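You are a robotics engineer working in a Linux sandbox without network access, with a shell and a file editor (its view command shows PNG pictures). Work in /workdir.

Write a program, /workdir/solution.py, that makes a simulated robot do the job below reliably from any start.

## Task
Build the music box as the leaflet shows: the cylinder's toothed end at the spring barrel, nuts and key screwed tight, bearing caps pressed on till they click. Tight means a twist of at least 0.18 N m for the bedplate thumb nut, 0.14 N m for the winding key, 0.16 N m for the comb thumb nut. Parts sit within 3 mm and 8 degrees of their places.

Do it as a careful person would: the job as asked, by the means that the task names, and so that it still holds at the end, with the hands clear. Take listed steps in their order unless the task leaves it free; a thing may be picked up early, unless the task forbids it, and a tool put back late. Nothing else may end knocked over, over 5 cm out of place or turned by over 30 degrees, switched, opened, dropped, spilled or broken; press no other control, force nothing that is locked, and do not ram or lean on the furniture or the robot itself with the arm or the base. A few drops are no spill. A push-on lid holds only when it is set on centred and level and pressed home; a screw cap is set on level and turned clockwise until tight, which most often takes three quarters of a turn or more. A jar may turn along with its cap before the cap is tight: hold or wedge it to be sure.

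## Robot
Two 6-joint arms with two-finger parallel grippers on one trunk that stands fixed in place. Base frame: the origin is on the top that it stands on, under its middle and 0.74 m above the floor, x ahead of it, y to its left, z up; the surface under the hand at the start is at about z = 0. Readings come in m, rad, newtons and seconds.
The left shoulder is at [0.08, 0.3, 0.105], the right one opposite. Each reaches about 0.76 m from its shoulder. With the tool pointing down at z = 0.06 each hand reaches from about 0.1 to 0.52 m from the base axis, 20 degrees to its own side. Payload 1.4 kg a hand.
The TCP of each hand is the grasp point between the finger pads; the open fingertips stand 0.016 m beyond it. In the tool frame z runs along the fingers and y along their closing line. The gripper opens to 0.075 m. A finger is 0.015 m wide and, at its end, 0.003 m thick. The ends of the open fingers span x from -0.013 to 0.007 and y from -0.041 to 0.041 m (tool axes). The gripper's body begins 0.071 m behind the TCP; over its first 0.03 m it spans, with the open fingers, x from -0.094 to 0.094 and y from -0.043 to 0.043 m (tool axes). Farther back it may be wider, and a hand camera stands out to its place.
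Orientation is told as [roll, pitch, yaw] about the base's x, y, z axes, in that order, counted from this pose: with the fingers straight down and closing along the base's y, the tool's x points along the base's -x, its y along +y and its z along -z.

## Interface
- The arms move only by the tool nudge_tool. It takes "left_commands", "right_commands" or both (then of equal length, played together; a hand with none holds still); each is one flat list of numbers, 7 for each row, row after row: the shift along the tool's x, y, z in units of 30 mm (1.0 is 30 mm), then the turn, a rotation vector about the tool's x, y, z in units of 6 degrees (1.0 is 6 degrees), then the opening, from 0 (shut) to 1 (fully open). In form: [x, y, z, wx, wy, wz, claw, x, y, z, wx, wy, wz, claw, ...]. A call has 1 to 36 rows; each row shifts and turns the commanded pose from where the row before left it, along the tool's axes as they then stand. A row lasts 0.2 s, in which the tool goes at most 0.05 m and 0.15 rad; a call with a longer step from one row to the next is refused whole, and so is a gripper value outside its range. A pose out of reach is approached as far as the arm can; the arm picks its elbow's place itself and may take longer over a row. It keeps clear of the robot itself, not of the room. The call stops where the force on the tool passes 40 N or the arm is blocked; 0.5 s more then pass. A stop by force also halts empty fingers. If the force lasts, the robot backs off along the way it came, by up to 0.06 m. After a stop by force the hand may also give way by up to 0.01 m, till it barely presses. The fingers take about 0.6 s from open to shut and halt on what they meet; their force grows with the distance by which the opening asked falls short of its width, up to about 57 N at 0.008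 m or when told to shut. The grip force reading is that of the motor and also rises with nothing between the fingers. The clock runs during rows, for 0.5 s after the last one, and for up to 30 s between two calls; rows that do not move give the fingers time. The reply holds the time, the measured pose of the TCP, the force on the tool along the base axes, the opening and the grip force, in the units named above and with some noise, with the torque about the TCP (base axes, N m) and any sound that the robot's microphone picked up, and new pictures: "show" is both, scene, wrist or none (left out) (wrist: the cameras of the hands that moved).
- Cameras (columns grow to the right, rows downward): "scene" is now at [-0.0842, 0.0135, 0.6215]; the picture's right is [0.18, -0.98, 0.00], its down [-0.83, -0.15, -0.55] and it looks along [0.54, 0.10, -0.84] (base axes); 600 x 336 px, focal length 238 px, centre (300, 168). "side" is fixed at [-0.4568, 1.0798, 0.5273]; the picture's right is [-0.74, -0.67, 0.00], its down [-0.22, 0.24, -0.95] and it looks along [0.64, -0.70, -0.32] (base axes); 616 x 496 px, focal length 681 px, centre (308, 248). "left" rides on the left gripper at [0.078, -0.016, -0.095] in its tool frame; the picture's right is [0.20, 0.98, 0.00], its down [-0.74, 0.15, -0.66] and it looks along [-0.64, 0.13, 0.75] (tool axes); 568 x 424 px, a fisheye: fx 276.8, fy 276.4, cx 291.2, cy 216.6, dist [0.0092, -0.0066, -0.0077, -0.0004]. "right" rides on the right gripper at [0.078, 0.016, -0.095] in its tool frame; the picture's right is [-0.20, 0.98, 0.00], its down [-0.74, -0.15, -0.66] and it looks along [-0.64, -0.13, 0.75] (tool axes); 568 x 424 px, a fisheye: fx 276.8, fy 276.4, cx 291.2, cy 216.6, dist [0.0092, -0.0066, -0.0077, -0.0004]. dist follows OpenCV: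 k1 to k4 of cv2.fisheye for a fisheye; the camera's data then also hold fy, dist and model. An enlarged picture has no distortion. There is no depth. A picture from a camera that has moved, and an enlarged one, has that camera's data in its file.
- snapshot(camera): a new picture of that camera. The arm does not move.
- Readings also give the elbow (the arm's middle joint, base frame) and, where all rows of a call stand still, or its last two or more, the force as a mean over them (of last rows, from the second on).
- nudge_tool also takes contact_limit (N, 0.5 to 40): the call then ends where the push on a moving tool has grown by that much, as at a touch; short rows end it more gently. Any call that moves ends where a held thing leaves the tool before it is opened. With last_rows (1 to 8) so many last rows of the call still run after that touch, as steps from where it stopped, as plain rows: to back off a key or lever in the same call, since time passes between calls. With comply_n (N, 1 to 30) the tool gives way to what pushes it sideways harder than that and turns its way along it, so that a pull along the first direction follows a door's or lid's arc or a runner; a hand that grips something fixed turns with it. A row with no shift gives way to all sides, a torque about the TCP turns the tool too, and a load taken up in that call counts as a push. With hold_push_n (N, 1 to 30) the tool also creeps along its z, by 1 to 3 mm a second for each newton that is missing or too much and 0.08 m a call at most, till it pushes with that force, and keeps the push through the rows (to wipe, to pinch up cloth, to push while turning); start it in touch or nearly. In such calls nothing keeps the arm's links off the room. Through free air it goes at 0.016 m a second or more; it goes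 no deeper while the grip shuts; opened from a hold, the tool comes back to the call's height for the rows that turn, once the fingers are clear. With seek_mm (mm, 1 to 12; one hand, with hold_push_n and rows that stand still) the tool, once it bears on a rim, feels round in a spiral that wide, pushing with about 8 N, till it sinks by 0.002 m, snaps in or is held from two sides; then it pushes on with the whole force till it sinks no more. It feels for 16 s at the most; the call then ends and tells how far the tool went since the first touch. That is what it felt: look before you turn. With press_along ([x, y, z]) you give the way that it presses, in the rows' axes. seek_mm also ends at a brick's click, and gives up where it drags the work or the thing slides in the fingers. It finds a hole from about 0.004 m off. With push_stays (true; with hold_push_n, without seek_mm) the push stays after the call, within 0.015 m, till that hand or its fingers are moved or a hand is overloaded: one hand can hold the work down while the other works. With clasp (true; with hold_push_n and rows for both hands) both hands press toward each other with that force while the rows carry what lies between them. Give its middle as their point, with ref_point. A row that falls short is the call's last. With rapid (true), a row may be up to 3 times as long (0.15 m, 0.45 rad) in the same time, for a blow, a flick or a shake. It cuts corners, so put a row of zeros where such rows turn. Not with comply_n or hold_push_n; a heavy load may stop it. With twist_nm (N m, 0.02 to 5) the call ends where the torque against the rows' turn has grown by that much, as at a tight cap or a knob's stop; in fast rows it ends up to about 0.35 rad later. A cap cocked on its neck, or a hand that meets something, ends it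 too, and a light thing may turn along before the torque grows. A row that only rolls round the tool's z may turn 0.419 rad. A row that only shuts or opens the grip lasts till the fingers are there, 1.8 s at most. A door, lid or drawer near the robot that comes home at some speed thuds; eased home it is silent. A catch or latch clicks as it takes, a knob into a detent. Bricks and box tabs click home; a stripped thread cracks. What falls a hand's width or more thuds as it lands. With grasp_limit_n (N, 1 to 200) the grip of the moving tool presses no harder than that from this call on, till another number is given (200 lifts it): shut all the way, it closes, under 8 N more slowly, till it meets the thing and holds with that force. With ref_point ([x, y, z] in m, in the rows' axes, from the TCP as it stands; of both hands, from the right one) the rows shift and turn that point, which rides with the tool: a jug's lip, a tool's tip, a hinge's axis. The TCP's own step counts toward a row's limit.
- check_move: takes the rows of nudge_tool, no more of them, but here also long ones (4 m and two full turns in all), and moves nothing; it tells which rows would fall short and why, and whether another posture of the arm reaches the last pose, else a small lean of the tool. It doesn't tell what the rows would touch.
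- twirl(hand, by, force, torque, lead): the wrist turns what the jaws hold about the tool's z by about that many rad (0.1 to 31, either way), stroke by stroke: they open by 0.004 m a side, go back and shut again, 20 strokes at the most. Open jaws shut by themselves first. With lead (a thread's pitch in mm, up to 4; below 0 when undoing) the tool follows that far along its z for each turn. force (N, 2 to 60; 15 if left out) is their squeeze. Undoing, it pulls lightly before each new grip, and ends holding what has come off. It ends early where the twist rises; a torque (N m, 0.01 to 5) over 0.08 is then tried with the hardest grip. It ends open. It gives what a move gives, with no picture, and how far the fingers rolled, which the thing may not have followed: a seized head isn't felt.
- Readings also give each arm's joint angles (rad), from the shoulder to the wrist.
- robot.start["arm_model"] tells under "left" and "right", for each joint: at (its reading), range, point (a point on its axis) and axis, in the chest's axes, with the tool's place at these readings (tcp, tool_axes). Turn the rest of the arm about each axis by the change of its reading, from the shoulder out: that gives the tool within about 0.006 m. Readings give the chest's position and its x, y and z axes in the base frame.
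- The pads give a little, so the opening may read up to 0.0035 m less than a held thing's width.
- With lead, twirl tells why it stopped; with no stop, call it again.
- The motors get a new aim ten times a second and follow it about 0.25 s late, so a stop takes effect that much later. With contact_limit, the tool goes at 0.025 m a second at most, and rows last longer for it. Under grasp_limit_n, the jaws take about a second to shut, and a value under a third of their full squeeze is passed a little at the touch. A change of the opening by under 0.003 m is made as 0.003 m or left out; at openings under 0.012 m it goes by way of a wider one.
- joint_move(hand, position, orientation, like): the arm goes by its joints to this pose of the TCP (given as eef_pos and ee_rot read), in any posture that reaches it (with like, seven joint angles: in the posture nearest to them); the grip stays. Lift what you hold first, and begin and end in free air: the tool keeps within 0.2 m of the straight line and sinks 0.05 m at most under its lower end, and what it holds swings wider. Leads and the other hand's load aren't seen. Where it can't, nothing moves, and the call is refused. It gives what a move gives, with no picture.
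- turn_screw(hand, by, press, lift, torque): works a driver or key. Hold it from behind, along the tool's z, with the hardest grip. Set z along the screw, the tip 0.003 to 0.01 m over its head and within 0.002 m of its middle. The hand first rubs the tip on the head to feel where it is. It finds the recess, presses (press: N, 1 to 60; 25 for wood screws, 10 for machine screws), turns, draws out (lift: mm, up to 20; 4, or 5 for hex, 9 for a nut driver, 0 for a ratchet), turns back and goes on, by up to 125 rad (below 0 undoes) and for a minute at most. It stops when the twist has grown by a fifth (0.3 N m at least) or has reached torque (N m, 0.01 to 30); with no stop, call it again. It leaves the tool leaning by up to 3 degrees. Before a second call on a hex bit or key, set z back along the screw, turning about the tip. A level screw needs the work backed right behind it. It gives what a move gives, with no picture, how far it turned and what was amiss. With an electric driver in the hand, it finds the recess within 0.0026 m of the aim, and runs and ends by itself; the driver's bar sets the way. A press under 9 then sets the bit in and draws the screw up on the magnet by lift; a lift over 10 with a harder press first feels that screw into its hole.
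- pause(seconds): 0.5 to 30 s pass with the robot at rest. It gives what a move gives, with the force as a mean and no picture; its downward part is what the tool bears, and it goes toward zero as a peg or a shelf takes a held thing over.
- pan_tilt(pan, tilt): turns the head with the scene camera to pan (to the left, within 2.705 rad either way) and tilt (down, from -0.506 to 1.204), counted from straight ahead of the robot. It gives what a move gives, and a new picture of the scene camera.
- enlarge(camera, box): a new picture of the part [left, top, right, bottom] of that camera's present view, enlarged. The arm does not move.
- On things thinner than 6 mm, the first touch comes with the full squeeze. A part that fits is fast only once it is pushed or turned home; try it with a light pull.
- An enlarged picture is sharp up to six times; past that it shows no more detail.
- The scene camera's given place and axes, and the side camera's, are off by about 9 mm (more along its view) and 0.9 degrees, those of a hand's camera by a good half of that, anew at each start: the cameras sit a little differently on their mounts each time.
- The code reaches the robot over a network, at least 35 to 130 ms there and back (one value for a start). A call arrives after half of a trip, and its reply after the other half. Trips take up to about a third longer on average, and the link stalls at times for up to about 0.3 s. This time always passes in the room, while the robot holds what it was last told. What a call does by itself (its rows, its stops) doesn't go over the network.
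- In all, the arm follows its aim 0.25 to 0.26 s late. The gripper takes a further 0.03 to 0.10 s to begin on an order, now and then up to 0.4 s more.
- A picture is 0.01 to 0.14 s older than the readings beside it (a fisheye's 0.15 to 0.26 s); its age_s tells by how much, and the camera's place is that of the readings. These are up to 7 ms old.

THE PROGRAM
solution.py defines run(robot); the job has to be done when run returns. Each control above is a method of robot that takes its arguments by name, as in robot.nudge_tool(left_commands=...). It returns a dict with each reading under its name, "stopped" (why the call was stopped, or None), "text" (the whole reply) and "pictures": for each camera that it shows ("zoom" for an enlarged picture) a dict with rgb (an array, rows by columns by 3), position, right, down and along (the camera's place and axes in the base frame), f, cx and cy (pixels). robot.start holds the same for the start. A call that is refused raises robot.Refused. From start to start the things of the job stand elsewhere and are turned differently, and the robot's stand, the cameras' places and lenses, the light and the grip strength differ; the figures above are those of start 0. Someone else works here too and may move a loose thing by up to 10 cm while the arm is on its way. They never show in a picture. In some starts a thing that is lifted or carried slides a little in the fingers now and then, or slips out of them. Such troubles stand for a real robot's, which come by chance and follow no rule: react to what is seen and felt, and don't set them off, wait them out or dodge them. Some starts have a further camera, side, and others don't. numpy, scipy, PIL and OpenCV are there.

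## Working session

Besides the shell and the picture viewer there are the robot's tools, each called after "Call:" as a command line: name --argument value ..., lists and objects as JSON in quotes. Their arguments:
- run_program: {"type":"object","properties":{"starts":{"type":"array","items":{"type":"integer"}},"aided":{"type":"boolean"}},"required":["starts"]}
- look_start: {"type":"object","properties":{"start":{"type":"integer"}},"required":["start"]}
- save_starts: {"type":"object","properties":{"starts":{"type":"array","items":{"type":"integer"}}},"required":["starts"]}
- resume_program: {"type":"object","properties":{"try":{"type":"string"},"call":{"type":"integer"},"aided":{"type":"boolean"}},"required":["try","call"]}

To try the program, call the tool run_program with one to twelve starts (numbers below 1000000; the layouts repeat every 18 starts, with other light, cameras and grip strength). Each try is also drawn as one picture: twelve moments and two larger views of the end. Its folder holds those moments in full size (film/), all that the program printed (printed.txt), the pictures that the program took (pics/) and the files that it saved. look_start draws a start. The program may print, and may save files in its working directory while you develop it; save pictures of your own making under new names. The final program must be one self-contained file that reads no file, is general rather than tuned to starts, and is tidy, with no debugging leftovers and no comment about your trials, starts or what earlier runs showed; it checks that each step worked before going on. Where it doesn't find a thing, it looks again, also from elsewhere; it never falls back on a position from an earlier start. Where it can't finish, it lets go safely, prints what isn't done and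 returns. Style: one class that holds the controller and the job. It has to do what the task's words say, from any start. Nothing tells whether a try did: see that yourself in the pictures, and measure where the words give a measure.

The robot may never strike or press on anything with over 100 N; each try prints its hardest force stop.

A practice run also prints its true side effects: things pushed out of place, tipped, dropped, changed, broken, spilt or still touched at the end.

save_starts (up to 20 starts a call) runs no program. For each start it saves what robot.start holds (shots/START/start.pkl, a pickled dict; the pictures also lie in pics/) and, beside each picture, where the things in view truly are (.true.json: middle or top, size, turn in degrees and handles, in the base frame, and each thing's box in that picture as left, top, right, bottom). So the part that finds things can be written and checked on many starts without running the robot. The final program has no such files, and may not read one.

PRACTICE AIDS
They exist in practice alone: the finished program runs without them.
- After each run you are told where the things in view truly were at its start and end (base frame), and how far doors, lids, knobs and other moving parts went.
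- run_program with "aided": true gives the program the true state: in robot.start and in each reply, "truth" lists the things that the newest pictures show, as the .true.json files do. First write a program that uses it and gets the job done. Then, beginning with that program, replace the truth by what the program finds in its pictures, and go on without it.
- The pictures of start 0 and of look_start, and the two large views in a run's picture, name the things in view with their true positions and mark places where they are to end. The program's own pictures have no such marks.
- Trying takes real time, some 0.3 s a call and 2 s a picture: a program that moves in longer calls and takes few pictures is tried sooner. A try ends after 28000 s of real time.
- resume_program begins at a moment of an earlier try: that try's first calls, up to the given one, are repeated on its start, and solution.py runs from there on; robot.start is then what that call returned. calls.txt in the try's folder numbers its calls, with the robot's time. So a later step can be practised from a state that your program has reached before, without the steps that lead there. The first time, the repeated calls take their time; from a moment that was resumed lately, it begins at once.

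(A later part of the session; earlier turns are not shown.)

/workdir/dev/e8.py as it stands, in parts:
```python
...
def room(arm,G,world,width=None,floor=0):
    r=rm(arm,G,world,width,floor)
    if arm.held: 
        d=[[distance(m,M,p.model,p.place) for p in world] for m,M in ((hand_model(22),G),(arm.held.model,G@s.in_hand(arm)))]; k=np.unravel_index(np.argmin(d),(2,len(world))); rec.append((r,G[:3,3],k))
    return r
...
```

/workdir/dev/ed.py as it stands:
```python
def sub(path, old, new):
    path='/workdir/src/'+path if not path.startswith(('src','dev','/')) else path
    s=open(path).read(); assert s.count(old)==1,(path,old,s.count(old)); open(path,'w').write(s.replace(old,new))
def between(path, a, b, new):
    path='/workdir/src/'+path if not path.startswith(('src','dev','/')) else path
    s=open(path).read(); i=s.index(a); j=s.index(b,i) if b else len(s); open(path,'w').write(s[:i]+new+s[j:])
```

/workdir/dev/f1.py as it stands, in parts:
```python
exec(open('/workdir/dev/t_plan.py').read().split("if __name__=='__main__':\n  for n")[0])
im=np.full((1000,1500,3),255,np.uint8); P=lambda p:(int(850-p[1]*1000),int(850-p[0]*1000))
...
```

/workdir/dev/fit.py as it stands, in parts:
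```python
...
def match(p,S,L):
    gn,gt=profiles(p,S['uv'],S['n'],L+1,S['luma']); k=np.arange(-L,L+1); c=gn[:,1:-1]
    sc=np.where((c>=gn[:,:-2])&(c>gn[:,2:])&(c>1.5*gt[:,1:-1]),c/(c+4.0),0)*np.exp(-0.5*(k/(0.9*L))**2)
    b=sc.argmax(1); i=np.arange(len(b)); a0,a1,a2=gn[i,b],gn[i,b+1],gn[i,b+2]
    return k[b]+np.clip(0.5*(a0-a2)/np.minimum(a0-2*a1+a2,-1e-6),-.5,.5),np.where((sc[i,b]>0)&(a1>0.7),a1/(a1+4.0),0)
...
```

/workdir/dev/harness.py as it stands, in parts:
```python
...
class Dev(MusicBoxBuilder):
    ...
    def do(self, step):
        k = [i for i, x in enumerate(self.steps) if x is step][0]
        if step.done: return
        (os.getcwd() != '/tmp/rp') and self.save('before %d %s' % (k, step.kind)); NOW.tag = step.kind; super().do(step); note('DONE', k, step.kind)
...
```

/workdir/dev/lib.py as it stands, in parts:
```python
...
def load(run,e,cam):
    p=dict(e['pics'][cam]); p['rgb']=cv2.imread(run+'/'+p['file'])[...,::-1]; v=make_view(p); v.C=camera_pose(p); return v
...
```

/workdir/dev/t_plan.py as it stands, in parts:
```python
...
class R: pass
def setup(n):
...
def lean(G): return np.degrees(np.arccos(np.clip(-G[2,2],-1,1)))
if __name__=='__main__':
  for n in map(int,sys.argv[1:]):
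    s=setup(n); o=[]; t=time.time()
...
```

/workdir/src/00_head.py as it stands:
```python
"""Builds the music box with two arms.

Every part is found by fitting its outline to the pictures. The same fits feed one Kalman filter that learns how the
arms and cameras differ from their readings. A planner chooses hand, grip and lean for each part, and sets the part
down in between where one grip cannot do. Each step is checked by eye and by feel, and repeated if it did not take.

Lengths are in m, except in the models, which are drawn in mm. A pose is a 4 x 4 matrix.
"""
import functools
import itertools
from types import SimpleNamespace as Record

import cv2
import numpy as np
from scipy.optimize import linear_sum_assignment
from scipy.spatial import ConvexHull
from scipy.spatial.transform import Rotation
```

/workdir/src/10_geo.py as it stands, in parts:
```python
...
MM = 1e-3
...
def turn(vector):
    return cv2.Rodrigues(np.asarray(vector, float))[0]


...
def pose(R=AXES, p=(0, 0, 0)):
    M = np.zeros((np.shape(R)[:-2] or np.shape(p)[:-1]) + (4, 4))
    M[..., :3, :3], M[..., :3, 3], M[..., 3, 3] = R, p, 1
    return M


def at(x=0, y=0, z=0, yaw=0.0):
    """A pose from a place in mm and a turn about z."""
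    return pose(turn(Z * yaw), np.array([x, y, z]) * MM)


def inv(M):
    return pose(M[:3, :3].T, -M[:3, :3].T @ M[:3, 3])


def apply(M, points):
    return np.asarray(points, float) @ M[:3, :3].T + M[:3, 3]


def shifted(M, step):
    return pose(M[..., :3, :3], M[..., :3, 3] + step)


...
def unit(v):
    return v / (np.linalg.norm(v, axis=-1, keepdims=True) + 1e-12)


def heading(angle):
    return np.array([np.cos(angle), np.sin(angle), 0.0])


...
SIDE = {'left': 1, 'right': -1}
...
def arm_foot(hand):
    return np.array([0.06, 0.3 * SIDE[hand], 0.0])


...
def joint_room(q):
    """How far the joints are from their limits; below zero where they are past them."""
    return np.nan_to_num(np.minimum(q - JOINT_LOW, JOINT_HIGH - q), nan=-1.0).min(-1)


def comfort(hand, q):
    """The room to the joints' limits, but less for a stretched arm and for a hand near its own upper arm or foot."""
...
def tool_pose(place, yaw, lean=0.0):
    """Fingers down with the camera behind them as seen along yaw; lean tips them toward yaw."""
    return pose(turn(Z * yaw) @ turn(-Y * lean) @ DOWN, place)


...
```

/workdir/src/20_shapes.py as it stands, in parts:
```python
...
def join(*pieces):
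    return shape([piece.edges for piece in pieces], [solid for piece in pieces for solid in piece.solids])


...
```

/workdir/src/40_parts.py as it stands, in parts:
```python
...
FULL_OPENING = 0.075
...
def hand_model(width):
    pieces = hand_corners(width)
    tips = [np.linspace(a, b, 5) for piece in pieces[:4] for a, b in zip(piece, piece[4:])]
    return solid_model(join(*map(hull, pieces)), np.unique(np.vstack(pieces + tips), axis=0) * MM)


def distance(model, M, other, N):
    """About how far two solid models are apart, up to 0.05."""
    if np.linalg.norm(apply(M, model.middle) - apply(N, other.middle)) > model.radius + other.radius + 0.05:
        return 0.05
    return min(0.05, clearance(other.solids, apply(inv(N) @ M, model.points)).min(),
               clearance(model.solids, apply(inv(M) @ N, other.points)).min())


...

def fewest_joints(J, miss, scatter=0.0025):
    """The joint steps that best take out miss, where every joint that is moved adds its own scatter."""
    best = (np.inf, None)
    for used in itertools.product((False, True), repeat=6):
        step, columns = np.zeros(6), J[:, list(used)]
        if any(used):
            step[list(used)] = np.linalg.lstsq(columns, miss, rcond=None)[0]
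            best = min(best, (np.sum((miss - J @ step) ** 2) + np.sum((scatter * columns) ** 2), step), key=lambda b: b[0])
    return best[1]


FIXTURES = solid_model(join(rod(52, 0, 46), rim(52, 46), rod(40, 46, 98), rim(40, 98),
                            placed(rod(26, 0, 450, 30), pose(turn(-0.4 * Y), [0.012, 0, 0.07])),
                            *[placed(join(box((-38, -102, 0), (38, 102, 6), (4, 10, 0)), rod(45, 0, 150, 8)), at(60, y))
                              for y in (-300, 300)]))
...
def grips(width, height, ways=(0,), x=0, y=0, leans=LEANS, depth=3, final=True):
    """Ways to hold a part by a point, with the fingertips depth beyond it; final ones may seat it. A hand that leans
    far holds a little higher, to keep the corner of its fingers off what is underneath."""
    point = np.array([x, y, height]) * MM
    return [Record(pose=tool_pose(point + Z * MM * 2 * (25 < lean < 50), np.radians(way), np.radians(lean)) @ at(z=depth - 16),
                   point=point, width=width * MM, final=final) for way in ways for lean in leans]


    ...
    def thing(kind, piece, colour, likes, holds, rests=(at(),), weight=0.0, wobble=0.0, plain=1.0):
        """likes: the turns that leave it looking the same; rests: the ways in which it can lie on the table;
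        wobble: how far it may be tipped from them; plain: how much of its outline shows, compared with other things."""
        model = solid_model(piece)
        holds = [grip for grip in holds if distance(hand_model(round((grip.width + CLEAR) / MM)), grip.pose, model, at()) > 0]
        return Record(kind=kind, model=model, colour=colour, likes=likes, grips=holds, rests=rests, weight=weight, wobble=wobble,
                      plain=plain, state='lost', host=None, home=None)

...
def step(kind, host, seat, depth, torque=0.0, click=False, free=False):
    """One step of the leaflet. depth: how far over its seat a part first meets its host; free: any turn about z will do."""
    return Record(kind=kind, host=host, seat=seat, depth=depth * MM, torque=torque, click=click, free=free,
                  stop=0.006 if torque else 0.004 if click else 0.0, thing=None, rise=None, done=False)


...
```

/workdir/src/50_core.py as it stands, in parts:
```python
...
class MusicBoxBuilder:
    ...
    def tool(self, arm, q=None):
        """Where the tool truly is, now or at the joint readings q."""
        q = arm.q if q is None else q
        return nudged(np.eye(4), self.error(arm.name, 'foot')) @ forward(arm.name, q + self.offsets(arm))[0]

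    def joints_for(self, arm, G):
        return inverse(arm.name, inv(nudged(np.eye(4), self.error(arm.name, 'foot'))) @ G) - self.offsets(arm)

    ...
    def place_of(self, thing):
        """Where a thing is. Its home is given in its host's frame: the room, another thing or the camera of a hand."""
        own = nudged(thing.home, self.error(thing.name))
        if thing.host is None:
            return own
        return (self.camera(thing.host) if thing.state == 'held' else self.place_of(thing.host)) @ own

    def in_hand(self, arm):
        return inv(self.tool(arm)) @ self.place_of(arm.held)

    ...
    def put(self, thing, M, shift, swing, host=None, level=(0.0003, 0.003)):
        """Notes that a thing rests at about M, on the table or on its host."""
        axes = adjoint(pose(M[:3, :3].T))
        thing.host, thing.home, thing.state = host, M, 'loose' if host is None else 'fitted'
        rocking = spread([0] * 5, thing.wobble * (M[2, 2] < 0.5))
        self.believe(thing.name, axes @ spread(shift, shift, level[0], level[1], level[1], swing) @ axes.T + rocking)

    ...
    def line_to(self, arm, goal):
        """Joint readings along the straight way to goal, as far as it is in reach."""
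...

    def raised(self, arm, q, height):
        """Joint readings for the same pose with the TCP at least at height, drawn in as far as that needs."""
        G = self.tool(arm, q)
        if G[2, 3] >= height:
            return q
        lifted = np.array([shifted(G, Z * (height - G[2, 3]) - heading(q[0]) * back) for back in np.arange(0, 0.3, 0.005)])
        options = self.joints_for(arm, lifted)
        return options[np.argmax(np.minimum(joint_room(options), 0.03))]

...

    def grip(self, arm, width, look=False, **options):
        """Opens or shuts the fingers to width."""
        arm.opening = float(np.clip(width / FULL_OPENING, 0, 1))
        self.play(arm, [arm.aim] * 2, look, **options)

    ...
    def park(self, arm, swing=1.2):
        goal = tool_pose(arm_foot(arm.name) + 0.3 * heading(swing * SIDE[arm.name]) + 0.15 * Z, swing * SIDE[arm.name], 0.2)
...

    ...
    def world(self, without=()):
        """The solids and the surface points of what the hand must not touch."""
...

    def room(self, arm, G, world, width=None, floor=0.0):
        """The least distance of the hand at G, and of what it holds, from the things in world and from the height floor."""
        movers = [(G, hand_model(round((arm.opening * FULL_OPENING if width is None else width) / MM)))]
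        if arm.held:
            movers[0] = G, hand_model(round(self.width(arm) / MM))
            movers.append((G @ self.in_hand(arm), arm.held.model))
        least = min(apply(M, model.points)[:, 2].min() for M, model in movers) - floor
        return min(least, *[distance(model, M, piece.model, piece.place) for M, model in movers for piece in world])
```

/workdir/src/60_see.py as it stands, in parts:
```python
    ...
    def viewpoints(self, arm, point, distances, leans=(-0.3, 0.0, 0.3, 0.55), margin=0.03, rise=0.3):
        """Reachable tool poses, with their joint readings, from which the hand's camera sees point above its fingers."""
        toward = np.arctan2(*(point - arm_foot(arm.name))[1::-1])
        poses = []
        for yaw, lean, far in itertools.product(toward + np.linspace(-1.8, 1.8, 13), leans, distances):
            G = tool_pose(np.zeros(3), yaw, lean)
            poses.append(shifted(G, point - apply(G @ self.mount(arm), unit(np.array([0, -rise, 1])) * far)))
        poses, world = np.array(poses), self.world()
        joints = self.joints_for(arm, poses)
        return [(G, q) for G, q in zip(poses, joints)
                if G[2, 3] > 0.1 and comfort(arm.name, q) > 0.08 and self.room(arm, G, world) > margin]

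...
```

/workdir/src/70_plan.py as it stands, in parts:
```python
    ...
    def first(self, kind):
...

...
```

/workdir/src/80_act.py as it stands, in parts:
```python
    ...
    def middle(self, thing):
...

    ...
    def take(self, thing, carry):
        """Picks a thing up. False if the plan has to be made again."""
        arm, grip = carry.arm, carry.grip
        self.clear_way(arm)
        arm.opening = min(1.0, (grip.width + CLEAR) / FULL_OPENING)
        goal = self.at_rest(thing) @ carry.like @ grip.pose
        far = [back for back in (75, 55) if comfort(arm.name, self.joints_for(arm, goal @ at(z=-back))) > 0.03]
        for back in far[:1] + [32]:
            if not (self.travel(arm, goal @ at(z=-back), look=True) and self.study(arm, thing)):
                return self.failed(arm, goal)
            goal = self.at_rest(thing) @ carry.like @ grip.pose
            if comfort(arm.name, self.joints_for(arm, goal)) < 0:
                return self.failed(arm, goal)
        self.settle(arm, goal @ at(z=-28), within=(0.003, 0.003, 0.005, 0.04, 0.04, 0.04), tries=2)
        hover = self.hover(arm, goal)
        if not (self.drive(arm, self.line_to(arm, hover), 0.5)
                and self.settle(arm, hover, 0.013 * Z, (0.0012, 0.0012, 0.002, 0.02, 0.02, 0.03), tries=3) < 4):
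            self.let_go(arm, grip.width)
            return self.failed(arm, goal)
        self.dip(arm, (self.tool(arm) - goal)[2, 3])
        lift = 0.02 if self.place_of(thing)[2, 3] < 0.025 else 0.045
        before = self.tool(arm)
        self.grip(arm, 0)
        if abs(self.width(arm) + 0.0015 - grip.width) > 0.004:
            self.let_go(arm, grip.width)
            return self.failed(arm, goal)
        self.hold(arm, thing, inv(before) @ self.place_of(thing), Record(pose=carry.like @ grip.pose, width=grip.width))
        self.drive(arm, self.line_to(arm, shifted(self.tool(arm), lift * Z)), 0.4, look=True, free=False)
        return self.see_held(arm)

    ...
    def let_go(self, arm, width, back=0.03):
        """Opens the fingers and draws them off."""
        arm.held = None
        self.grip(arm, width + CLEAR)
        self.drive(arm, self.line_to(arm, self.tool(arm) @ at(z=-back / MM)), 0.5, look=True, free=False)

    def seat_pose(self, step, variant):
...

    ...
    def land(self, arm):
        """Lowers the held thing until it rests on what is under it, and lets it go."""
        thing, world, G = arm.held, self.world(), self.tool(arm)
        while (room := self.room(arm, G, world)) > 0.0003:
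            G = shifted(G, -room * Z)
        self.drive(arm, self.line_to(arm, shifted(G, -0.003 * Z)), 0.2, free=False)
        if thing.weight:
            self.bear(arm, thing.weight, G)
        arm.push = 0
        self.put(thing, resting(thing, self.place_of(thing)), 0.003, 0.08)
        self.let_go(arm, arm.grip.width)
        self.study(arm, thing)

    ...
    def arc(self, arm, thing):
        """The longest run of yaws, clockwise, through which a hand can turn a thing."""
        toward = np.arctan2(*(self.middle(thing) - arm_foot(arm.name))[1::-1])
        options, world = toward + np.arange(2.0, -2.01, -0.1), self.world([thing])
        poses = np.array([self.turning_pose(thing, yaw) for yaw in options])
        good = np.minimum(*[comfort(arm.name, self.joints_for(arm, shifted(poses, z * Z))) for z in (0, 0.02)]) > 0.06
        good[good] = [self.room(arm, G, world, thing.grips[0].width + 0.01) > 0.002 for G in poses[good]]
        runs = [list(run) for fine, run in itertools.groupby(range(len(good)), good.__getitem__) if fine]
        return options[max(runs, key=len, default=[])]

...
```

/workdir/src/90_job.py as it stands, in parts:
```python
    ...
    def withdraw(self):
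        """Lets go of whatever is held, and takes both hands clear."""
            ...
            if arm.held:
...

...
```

View /workdir/dev/m1.png

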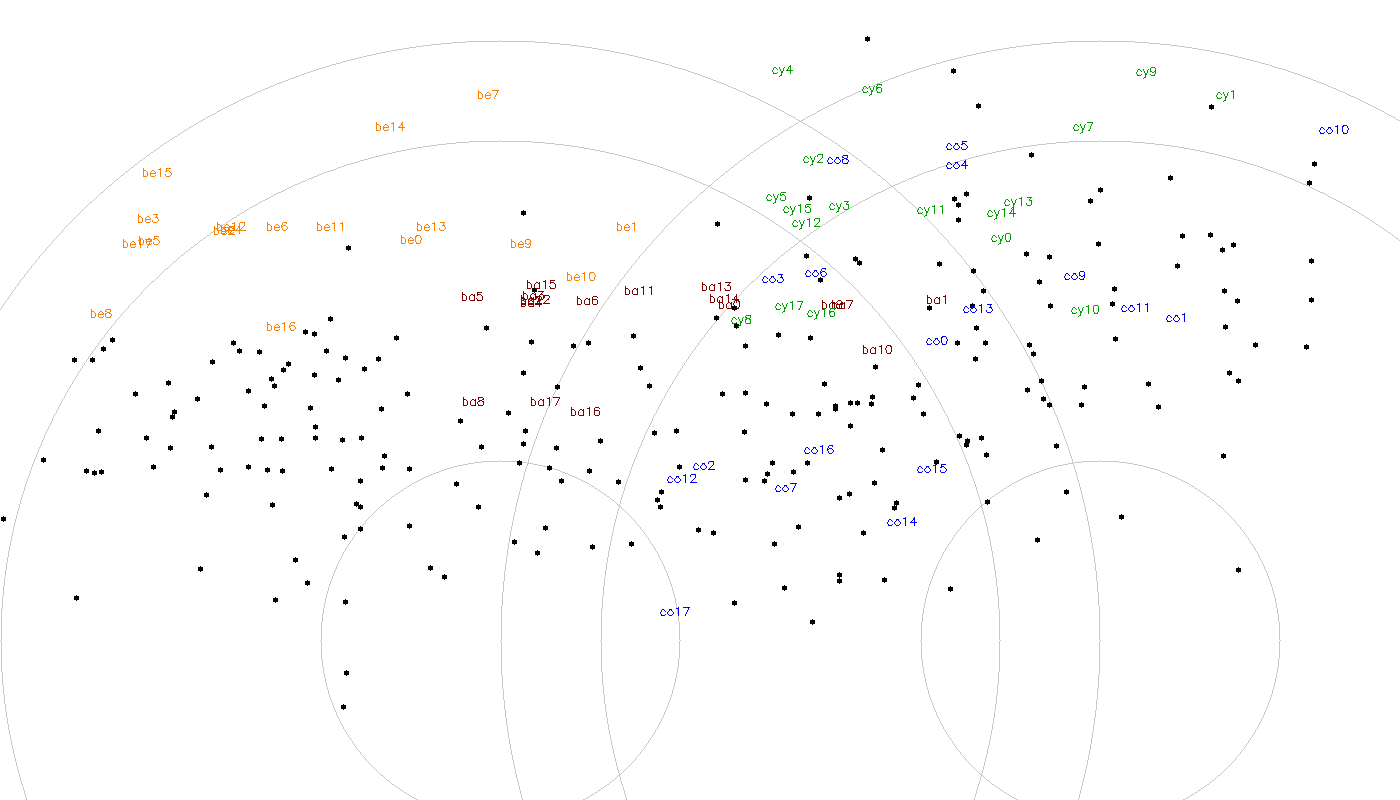

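```bash
cd /workdir && cat > dev/fake.py <<'E'
"""kinematic stand-in: fake.py [-r seed] [-v] N.. runs the job's planning and routes with perfect sensing"""
exec(open('/workdir/dev/t_plan.py').read().split("if __name__=='__main__':\n  for n")[0])
import traceback
class Fake(MusicBoxBuilder):
    def init(s): s.ev=[]; s.w={h:FULL_OPENING for h in SIDE}; s.path=0.0; s.tall=[]; s.reading=dict(s.reading,clock=0)
    def call(s,name,**k): return {}
    def play(s,*a,**k): return True
    def resync(s,arm): s.synced=arm
    def width(s,arm): return arm.grip.width if arm.held else s.w[arm.name]
    def grip(s,arm,width,look=False,**k):
        arm.opening=float(np.clip(width/FULL_OPENING,0,1)); s.w[arm.name]=width or s.want-0.0015
    def take(s,thing,c):
        s.want=c.grip.width; s.ev.append('%s%.0f'%(c.arm.name[0],lean(c.goal@c.grip.pose))); return super().take(thing,c)
    def drive(s,arm,route,pace=1.0,look=False,free=True,**k):
        if not (len(route) and np.isfinite(route).all()): return False
        if s.going:
            W=s.world(); R=[s.room(arm,s.tool(arm,q),W) for q in route]; c=comfort(arm.name,np.array(route)).min()
            if min(R)<min(0.002,R[0],R[-1])-0.001: s.ev.append('HIT%.0f'%(min(R)*1e3))
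            if c<-0.03: s.ev.append('SELF%.2f'%c)
            if arm.held: s.tall+= [s.tool(arm,q)[2,3] for q in route]
        s.path+=np.abs(np.diff([arm.q,*route],axis=0)).max(1).sum(); arm.q=np.array(route[-1]); return True
    going=False
    def travel(s,arm,goal,*a,**k):
        s.going=True; r=super().travel(arm,goal,*a,**k); s.going=False
        if not r: s.ev.append('NOTRAVEL'+('H' if arm.held else '')); s.bad=(arm,arm.q.copy(),goal)
        if not r and STOP: raise KeyboardInterrupt
        return r
    def settle(s,arm,goal,*a,**k):
        end=s.joints_for(arm,goal)
        if joint_room(end)<-0.02 or np.abs(end-arm.q).max()>0.4: return np.inf
        arm.q=end; return 0.0
    def study(s,*a): return True
    def see_held(s,*a): return True
    def sight(s,*a): return True
    def sits(s,*a): return True
    def find(s,things): return not any(t.state=='lost' for t in things)
    def lower(s,arm,step,v):
        q=s.joints_for(arm,shifted(s.seat_pose(step,v),Z*step.stop)@inv(s.in_hand(arm)))
        if joint_room(q)>-0.02: arm.q=q; return True
    def press(s,*a): return True
    def bear(s,*a): return 0.0
    def screw(s,step):
        n=max(len(s.arc(a,step.thing)) for a in s.arms.values()); s.ev.append('/%.1f'%(0.1*n-0.1)); s.put(step.thing,step.seat,0.001,0.01,step.thing.host); return n>=6
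    def failed(s,arm,G):
        f=traceback.extract_stack()[-2]; s.ev.append('F:%s'%f.name); return super().failed(arm,G)
STOP=False
def fake(n,seed=None):
    s=setup(n); s.__class__=Fake; s.init()
    if seed is not None:
        g=np.random.default_rng(seed*100+n)
        for t in s.things[1:]:
            M=s.place_of(t)
            for _ in range(100):
                N=pose(turn(Z*g.uniform(0,7)*(t is not s.bedplate))@M[:3,:3],M[:3,3]+heading(g.uniform(0,7))*g.uniform(0,0.06))
                far=min(np.linalg.norm(N[:2,3]-arm_foot(h)[:2]) for h in SIDE)
                if far<0.6 and all(distance(t.model,N,p.model,p.place)>0.015 for p in s.world([t])): s.put(t,N,0.002,0.02); break
    for a in s.arms.values(): s.drive(a,s.line_to(a,shifted(s.tool(a),0.05*Z-0.04*heading(a.q[0])))); s.park(a)
    return s
def job(s,verbose=False):
    o=[]
    for st in s.steps:
        s.ev=[]; p=[s.middle(t)[:2].round(2).tolist() for t in s.things if t.kind==st.kind and t.state=='loose']
        try: s.do(st)
        except Stuck as e:
            s.ev.append('STUCK'+str(p)); th=st.thing or s.first(st.kind); st.thing=th; s.put(th,st.seat,0.001,0.01,s.first(st.host))
            for a in s.arms.values(): a.held=None
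        w=' '.join(s.ev[:7]+s.ev[7:][-1:])
        if verbose or any(c.isupper() for c in w) or len([e for e in s.ev if e[0] in 'lr'])>2 or any(e[0] in 'lr' and int(e[1:])>32 for e in s.ev[-1:]): o.append('%s: %s'%(st.kind,w))
    s.ev=[]; s.withdraw(); return o+s.ev
if __name__=='__main__':
    A=sys.argv[1:]; seed=None
    if '-r' in A: i=A.index('-r'); seed=int(A[i+1]); del A[i:i+2]
    for n in [int(a) for a in A if a.isdigit()]:
        t=time.time(); s=fake(n,seed); o=job(s,'-v' in A); print(n,'%.0fs path %.0f z %.0f/%.0f'%(time.time()-t,s.path,np.mean(s.tall)*1e3,np.max(s.tall)*1e3),'; '.join(o),flush=True)
E
(python3 -W ignore dev/fake.py 0 1 2 3 4 5 6 7 8 > /tmp/a.txt 2>&1 & python3 -W ignore dev/fake.py 9 10 11 12 13 14 15 16 17 > /tmp/b.txt 2>&1; wait); cat /tmp/a.txt /tmp/b.txt
```

```text
0 33s path 100 z 132/220 large bell: r48
1 34s path 104 z 123/180 key: l20 l55 r10 /2.6
2 27s path 85 z 129/180 
3 31s path 102 z 126/220 bedplate: l40 NOTRAVELH F:insert l0; fan: r40
4 43s path 92 z 118/180 cylinder: l40 NOTRAVELH F:insert l0; key: l0 l55 l0 /3.8
5 28s path 85 z 119/180 key: l0 l41 l10 /3.8
6 44s path 93 z 129/180 
7 29s path 102 z 122/180 key: l0 l55 l10 /3.2
8 139s path 103 z 120/180 bedplate: l30 NOTRAVELH F:set_down NOTRAVELH F:set_down NOTRAVELH F:set_down STUCK[[0.38, 0.71]]; key: l0 l55 l0 /3.8
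9 26s path 90 z 132/220 key: l55 SELF-0.03 l10 /3.2
10 53s path 107 z 121/180 key: l0 l41 l10 /3.4
11 28s path 85 z 126/180 comb: r40; small bell: l40
12 32s path 95 z 123/180 key: l0 l41 l10 /3.8
13 27s path 99 z 127/180 key: l0 l41 l0 /3.8; large bell: l48; middle bell: r40
14 25s path 93 z 128/180 large bell: r48; middle bell: r40
15 38s path 94 z 126/180 bedplate: l40 NOTRAVELH F:insert l0; key: l55 NOTRAVEL F:take l0 l41 l10 /3.8
Traceback (most recent call last):
  File "solution.py", line 1856, in do
  File "solution.py", line 1848, in advance
Stuck: no hand can bring the key to its place

During handling of the above exception, another exception occurred:

Traceback (most recent call last):
  File "/workdir/dev/fake.py", line 74, in <module>
    t=time.time(); s=fake(n,seed); o=job(s,'-v' in A); print(n,'%.0fs path %.0f z %.0f/%.0f'%(time.time()-t,s.path,np.mean(s.tall)*1e3,np.max(s.tall)*1e3),'; '.join(o),flush=True)
                                     ~~~^^^^^^^^^^^^^
  File "/workdir/dev/fake.py", line 63, in job
    try: s.do(st)
         ~~~~^^^^
  File "solution.py", line 1857, in do
AttributeError: 'R' object has no attribute 'Refused'
```

```bash
cd /workdir && cat > dev/f2.py <<'E'
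exec(open('/workdir/dev/fake.py').read().split("if __name__=='__main__':\n    A=")[0])
s=fake(16); t=s.first('key'); M=s.place_of(t); print(M.round(3), s.middle(t))
p=s.middle(t)
for a in s.arms.values():
    print(a.name)
    for le in (-38,-30,-20,-10,0,10,20,30,40,48,55):
        o=''
        for y in range(-180,180,10):
            G=tool_pose(p*[1,1,0]+Z*0.007,np.radians(y),np.radians(le))@at(z=-13); q=s.joints_for(a,G); c=comfort(a.name,q); c2=comfort(a.name,s.joints_for(a,G@at(z=-35)))
            f=distance(hand_model(58),G,FIXTURES,at())
            o+=' ' if joint_room(q)<0 else 's' if c<0.02 else 'f' if f<0.001 else 'b' if c2<0.02 else '#'
        print('%4d|%s|'%(le,o))
print([ (round(np.degrees(np.arctan2((M@g.pose)[1,1],(M@g.pose)[0,1])))-90) for g in t.grips[-3:]])
E
python3 -W ignore dev/f2.py; cat dev/d5.py | head -40
```

```text
[[ 0.99  0.   -0.14  0.13]
 [-0.14  0.   -0.99  0.39]
 [ 0.    1.    0.    0.01]
 [ 0.    0.    0.    1.  ]] [0.13 0.37 0.01]
left
 -38|s    sssssssssssss#######sssssssssss|
 -30|ss   sssssssss##ssssss###sssssssssss|
 -20|ssss  ssssssssssssssssssssssssssssss|
 -10|sss    sssssssssssssssssssssssssssss|
   0|s        sssssssssssssssssssssssssss|
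  10|           ssssssssssssssssssssssss |
  20|            ssssssssssssssssssssss  |
  30|              ssssssssssssssssss    |
  40|                 sssss  sssss       |
  48|                    s    s          |
  55|                                    |
right
 -38|                                    |
 -30|                                    |
 -20|                                    |
 -10|                                    |
   0|                                    |
  10|                                    |
  20|                                    |
  30|                                    |
  40|                                    |
  48|                         sff        |
  55|                       sffffff      |
[-188, -188, -188]
import sys; exec(open('/workdir/dev/t_head.py').read().split("if __name__")[0])
from scipy.optimize import minimize
R=[r for f in ('013_start13','040_start109') for r in pickle.load(open('/workdir/runs/%s/reach.pkl'%f,'rb'))]; print(len(R),sum('another posture' in r[3] for r in R))
R=[r for r in R if 'joint' not in r[3] and 'another posture' not in r[3] and r[1][0]>-0.7]
G=np.array([r[0] for r in R]); q=np.array([r[1] for r in R]); ok=np.array(['every row' in r[3] for r in R]); P=forward('left',q)[1]; print(len(R),ok.mean())
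def dist(p):
    # p in mm
    H=np.array([[p[0],p[1],p[2]],[p[4],0,p[5]],[p[7],p[30],p[8]],[p[7],-p[30],p[8]],[p[10],p[11],p[12]],[p[10],-p[11],p[12]],[p[14],p[15],p[16]],[p[14],-p[15],p[16]],[p[18],0,p[19]]]); r=p[[3,6,9,9,13,13,17,17,20]]
    C=(H*MM)@np.swapaxes(G[:,:3,:3],1,2)+G[:,None,:3,3]; up=unit(P[:,2]-P[:,1]); out=[]
    for a,w,rad in ((P[:,1]+up*p[21]*MM,up*0.2,p[22]),(P[:,0]+Z*p[23]*MM,np.tile(Z*p[24]*MM,(len(q),1)),p[25]),(P[:,0]+np.array([p[29],-p[26],p[27]])*MM,np.tile(Y*2*p[26]*MM,(len(q),1)),p[28])):
        aw=C-a[:,None]; t=np.clip((aw*w[:,None]).sum(-1)/(w*w).sum(-1)[:,None],0,1); out.append(np.linalg.norm(aw-w[:,None]*t[...,None],axis=-1)/MM-rad-r)
    return np.hstack(out)
def loss(p,T):
    d=dist(p); m=-1.0*np.log(np.exp(-(d-d.min(1,keepdims=True))/1.0).sum(1))+d.min(1); z=m/T*np.where(ok,1,-1)
    return np.log1p(np.logaddexp(0,-z)).mean()+2e-6*np.sum((p-p0)**2)
p0=np.array([80,-16,-115,30, -80,-80,30, 0,-5,20, -52,38,-72,30, -15,35,-65,30, 30,-135,30, 0,45,60,40,50., 75,10,50,0,35]); p=p0.copy()
for T in (6,3,1.5):
    p=minimize(loss,p,args=(T,),method='L-BFGS-B',options=dict(maxiter=120)).x; m=dist(p).min(1); print(T,((m>0)==ok).mean(),p.round(0))
for a,b in zip([-99,-6,-4,-2,0,2,4,6,10],[-6,-4,-2,0,2,4,6,10,999]): k=(m>a)&(m<=b); print(a,b,k.sum(),ok[k].sum())
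print(np.bincount(dist(p).argmin(1)[np.abs(m)<8],minlength=27).reshape(3,9))
pickle.dump((p,m,G,q,ok,[r[3] for r in R]),open('/tmp/d5.pkl','wb'))
rad=np.linalg.norm((G[:,:3,3]-arm_foot('left'))[:,:2],axis=1)
for sel in ((m>10)&~ok,(m<-6)&ok):
  for i in np.flatnonzero(sel)[:8]: print('m %.0f r %.3f z %.2f xy %s'%(m[i],rad[i],G[i,2,3],G[i,:2,3]),'swing %.0f pitch %.0f tilt %.0f roll %.0f q3 %.2f'%(*np.degrees([q[i,0],q[i,1:4].sum()-np.pi,q[i,4],q[i,5]]),q[i,2]),dist(p)[i].argmin(),R[i][3].partition('short by')[2][:22])
  print()
```

```bash
cd /workdir && cat > dev/catches.py <<'E'
"""catches.py RUN.. : number of catches of each insertion, by kind and lean"""
import sys,glob,re,pickle,collections,numpy as np
D=collections.defaultdict(list)
for p in sys.argv[1:]:
  for r in sorted(glob.glob('/workdir/runs/%s*'%p)):
    try: L={e['n']:e for e in pickle.load(open(r+'/log.pkl','rb'))}
    except OSError: continue
    c=0
    for l in open(r+'/trace.txt'):
        m=re.match(r'\[(\d+)\] (\w+) (\w+)',l)
        if not m: continue
        if m[2]=='ADVANCE' and c: D[tag].append((le,'%d:%dX@%s'%(le,c,r[-3:]))); c=0
        if m[2]=='lower':
            e=L[int(m[1])]; h='left' if e['left_finger_force']>e['right_finger_force'] else 'right'; G=e['tool'][h]; tag=e['tag']
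            le=round(np.degrees(np.arccos(-G[2,2]))*-np.sign(G[2,0]))
            if m[3]=='True': D[tag].append((le,'%d'%le+(':%d@%s'%(c,r[-3:]) if c else ''))); c=0
            else: c+=1
for k,v in D.items(): print(k,*[x[1] for x in sorted(v)])
E
python3 -W ignore dev/catches.py 041 042
```

```text
bedplate -1 0 0 1 1:1@211 9 10 10 11 16:1@226 21 21
bedplate nut -20 -1 -1 -1:6X@221 0 0 0 0 0 0 0 0 0 0 1 1 1 1 1 1 1 2 3:2@221 10 21
cylinder -18 -10 -1 -1 0 10 10 17:2X@216 19 20 21:1@211 47
cap -9 -3 -3 1 1 1 1:1@228 1:1@230 2 2 2 2 9 9 9 9 10 10:1@207 11:1@207 20 20 28 28
comb -20:1@216 -9 -1 0 0 9 10 10 11 20
comb nut -21 -20 -10 -10 -10 -10 -9 -9 -9 0 1 1 19 21 31 39:6X@222 40 47 50:1@220
governor -10 -1 0 0 19 20 21 22
barrel -10 -10 -1 -1 -1:1@216 0 0 1
fan -9 -1 -1 0 1 1 10 10
key 1 2 2:2@211 11 11 20
large bell 10 10 21 40 47 48
middle bell 10 10 19:5@216 20 41 41:1@230
small bell -20 -11 -10 19 29 30
```

```bash
cd /workdir && cp -r src /tmp/src_c8 && cp -r src dev/src_c8 && cd dev && cat > /tmp/e.py <<'E'
from ed import *
sub('00_head.py','import functools\nimport itertools','import functools\nimport heapq\nimport itertools')
between('50_core.py','    def raised(self','    def grip(self','''    def within_reach(self, arm, G):
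        """G, drawn in or pushed out as far as the arm needs."""
        out = unit((G[:3, 3] - arm_foot(arm.name)) * [1, 1, 0])
        options = shifted(G, np.outer(sorted(np.arange(-45, 46, 3) * MM, key=abs), out))
        return options[np.argmax(np.minimum(comfort(arm.name, self.joints_for(arm, options)), 0.02))]

    def route(self, arm, end, care):
        """Joint readings that lead to end, clear of everything; none if there is no way. It starts from the direct swing
        of the joints, and raises, shifts and tips the hand no more than it must. Near its ends it settles for less room."""
        count, world = int(np.abs(end - arm.q).max() / 0.06) + 1, self.world()
        ends, wanted = np.array([(0, 0, 0, 0), (count, 0, 0, 0)]), np.array([0.025, 0.05]) * care
        over = np.array([[self.clearances(arm, shifted(self.tool(arm, q), 0.012 * k * Z), world) for k in range(8)] for q in (arm.q, end)])
        over = over[:, :1] - 0.002 + 0.6 * care * (over - over[:, :1]).clip(0)
        ease = min(0.02, *comfort(arm.name, np.array([arm.q, end]))) - 0.02

        def joints(node):
            q = arm.q + (end - arm.q) * node[0] / count
            G, out = self.tool(arm, q), heading(q[0])
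            return self.joints_for(arm, pose(turn(np.cross(out, Z) * 0.1 * node[3]) @ G[:3, :3],
                                             G[:3, 3] + 0.012 * node[1] * Z + 0.015 * node[2] * out))

        def free(node):
            q, away = joints(node), np.abs(node - ends).max(1).astype(int)
            least = np.min([wanted, *[rooms[k] for rooms, k in zip(over, away) if k < len(rooms)]], axis=0)
            return comfort(arm.name, q) > ease and (self.clearances(arm, self.tool(arm, q), world) > least).all()

        return [joints(node) for node in taut(lattice_way(*ends, free), free)]

    def travel(self, arm, goal, look=False):
        end = self.joints_for(arm, goal)
        if joint_room(end) < -0.02:
            return False
        return self.drive(arm, self.route(arm, end, 1.0) or self.route(arm, end, 0.4), 0.6 if arm.held else 1.0, look)

''')
between('50_core.py','    def room(self',None,'''    def clearances(self, arm, G, world, width=None):
        """The least distances of the hand at G, with what it holds, from the things in world and from the table."""
        width = self.width(arm) if arm.held else arm.opening * FULL_OPENING if width is None else width
        movers = [(G, hand_model(round(width / MM)))] + ([(G @ self.in_hand(arm), arm.held.model)] if arm.held else [])
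        return np.array([min(distance(model, M, piece.model, piece.place) for M, model in movers for piece in world),
                         min(apply(M, model.points)[:, 2].min() for M, model in movers)])
''')
sub('60_see.py','self.room(arm, G, world) > margin','self.clearances(arm, G, world).min() > margin')
sub('80_act.py','self.room(arm, G, world))','self.clearances(arm, G, world).min())')
sub('80_act.py','self.room(arm, G, world, thing.grips[0].width + 0.01) > 0.002','self.clearances(arm, G, world, thing.grips[0].width + 0.01).min() > 0.002')
sub('40_parts.py','def fewest_joints(','''def lattice_way(start, end, free, effort=4000):
    """A short way over the free points of a lattice, never back along its first axis; empty if none is found."""
    weights = np.array([1.5, 1.0, 2.5, 3.0])
    moves = np.array(list(itertools.product((0, 1), *[(-1, 0, 1)] * 3)))
    queue, before = [(0.0, 0.0, tuple(start), ())], {}
    while queue and len(before) < effort:
        _, cost, node, last = heapq.heappop(queue)
        if node in before:
            continue
        before[node] = last
        if node == tuple(end):
            way = [node]
            while before[way[-1]]:
                way.append(before[way[-1]])
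            return np.array(way[::-1])
        if not last or node[0] <= end[0] and free(node):
            costs = cost + np.linalg.norm(moves * weights, axis=1)
            hopes = costs + 2 * np.linalg.norm((node + moves - end) * weights, axis=1)
            for hope, onward, near in zip(hopes.tolist(), costs.tolist(), map(tuple, (node + moves).tolist())):
                if near not in before:
                    heapq.heappush(queue, (hope, onward, near, node))
    return np.zeros((0, len(start)))


def taut(way, free):
    """A way pulled straight wherever that is free, in unit steps and without its first point."""
    if len(way) < 3:
        return list(way[1:])
    straight = np.linspace(way[0], way[-1], np.abs(way[-1] - way[0]).max() + 1)[1:]
    if all(map(free, straight[:-1])):
        return list(straight)
    bend = 1 + np.linalg.norm(way - np.linspace(way[0], way[-1], len(way)), axis=1)[1:-1].argmax()
    return taut(way[:bend + 1], free) + taut(way[bend:], free)


def fewest_joints(''')
sub('80_act.py','''        far = [back for back in (75, 55) if comfort(arm.name, self.joints_for(arm, goal @ at(z=-back))) > 0.03]
        for back in far[:1] + [32]:
            if not (self.travel(arm, goal @ at(z=-back), look=True) and self.study(arm, thing)):''','''        for back in (75, 32):
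            if not (self.travel(arm, self.within_reach(arm, goal @ at(z=-back)), look=True) and self.study(arm, thing)):''')
sub('80_act.py','self.settle(arm, goal @ at(z=-28), within','self.settle(arm, self.within_reach(arm, goal @ at(z=-28)), within')
sub('80_act.py','self.line_to(arm, shifted(self.tool(arm), lift * Z)), 0.4','self.line_to(arm, self.within_reach(arm, shifted(self.tool(arm), lift * Z))), 0.4')
sub('80_act.py','self.line_to(arm, self.tool(arm) @ at(z=-back / MM))','self.line_to(arm, self.within_reach(arm, self.tool(arm) @ at(z=-back / MM)))')
sub('/workdir/dev/fake.py','R=[s.room(arm,s.tool(arm,q),W) for q in route]','R=[s.clearances(arm,s.tool(arm,q),W).min() for q in route]')
sub('/workdir/dev/fake.py',"s.__class__=Fake; s.init()","s.__class__=Fake; s.init(); s.robot.Refused=ZeroDivisionError")
sub('/workdir/dev/fake.py',"    def settle(s,","    def route(s,arm,end,care):\n        t=time.time(); r=super().route(arm,end,care); t=time.time()-t; s.rt+=t\n        if t>3 or not r: s.ev.append('T%.0f%s'%(t,'' if r else 'X'))\n        return r\n    rt=0\n    def settle(s,")
sub('/workdir/dev/fake.py',"'%.0fs path %.0f z %.0f/%.0f'%(time.time()-t,","'%.0fs (%.0f) path %.0f z %.0f/%.0f'%(time.time()-t,s.rt,")
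E
python3 /tmp/e.py 2>&1 || true; cd /workdir; grep -n "ed import" -r dev/*.py | head -2
```

```text
Traceback (most recent call last):
  File "/tmp/e.py", line 1, in <module>
    from ed import *
ModuleNotFoundError: No module named 'ed'
dev/a5.py:2:from bed import *
```

```bash
cd /workdir && diff -rq src dev/src_c8; ls /tmp/e.py && (cd dev && python3 - < /tmp/e.py) && diff -rq src dev/src_c8; grep -n "self.room(" src/*.py
```

```text
/tmp/e.py
Files src/00_head.py and dev/src_c8/00_head.py differ
Files src/40_parts.py and dev/src_c8/40_parts.py differ
Files src/50_core.py and dev/src_c8/50_core.py differ
Files src/60_see.py and dev/src_c8/60_see.py differ
Files src/80_act.py and dev/src_c8/80_act.py differ
```

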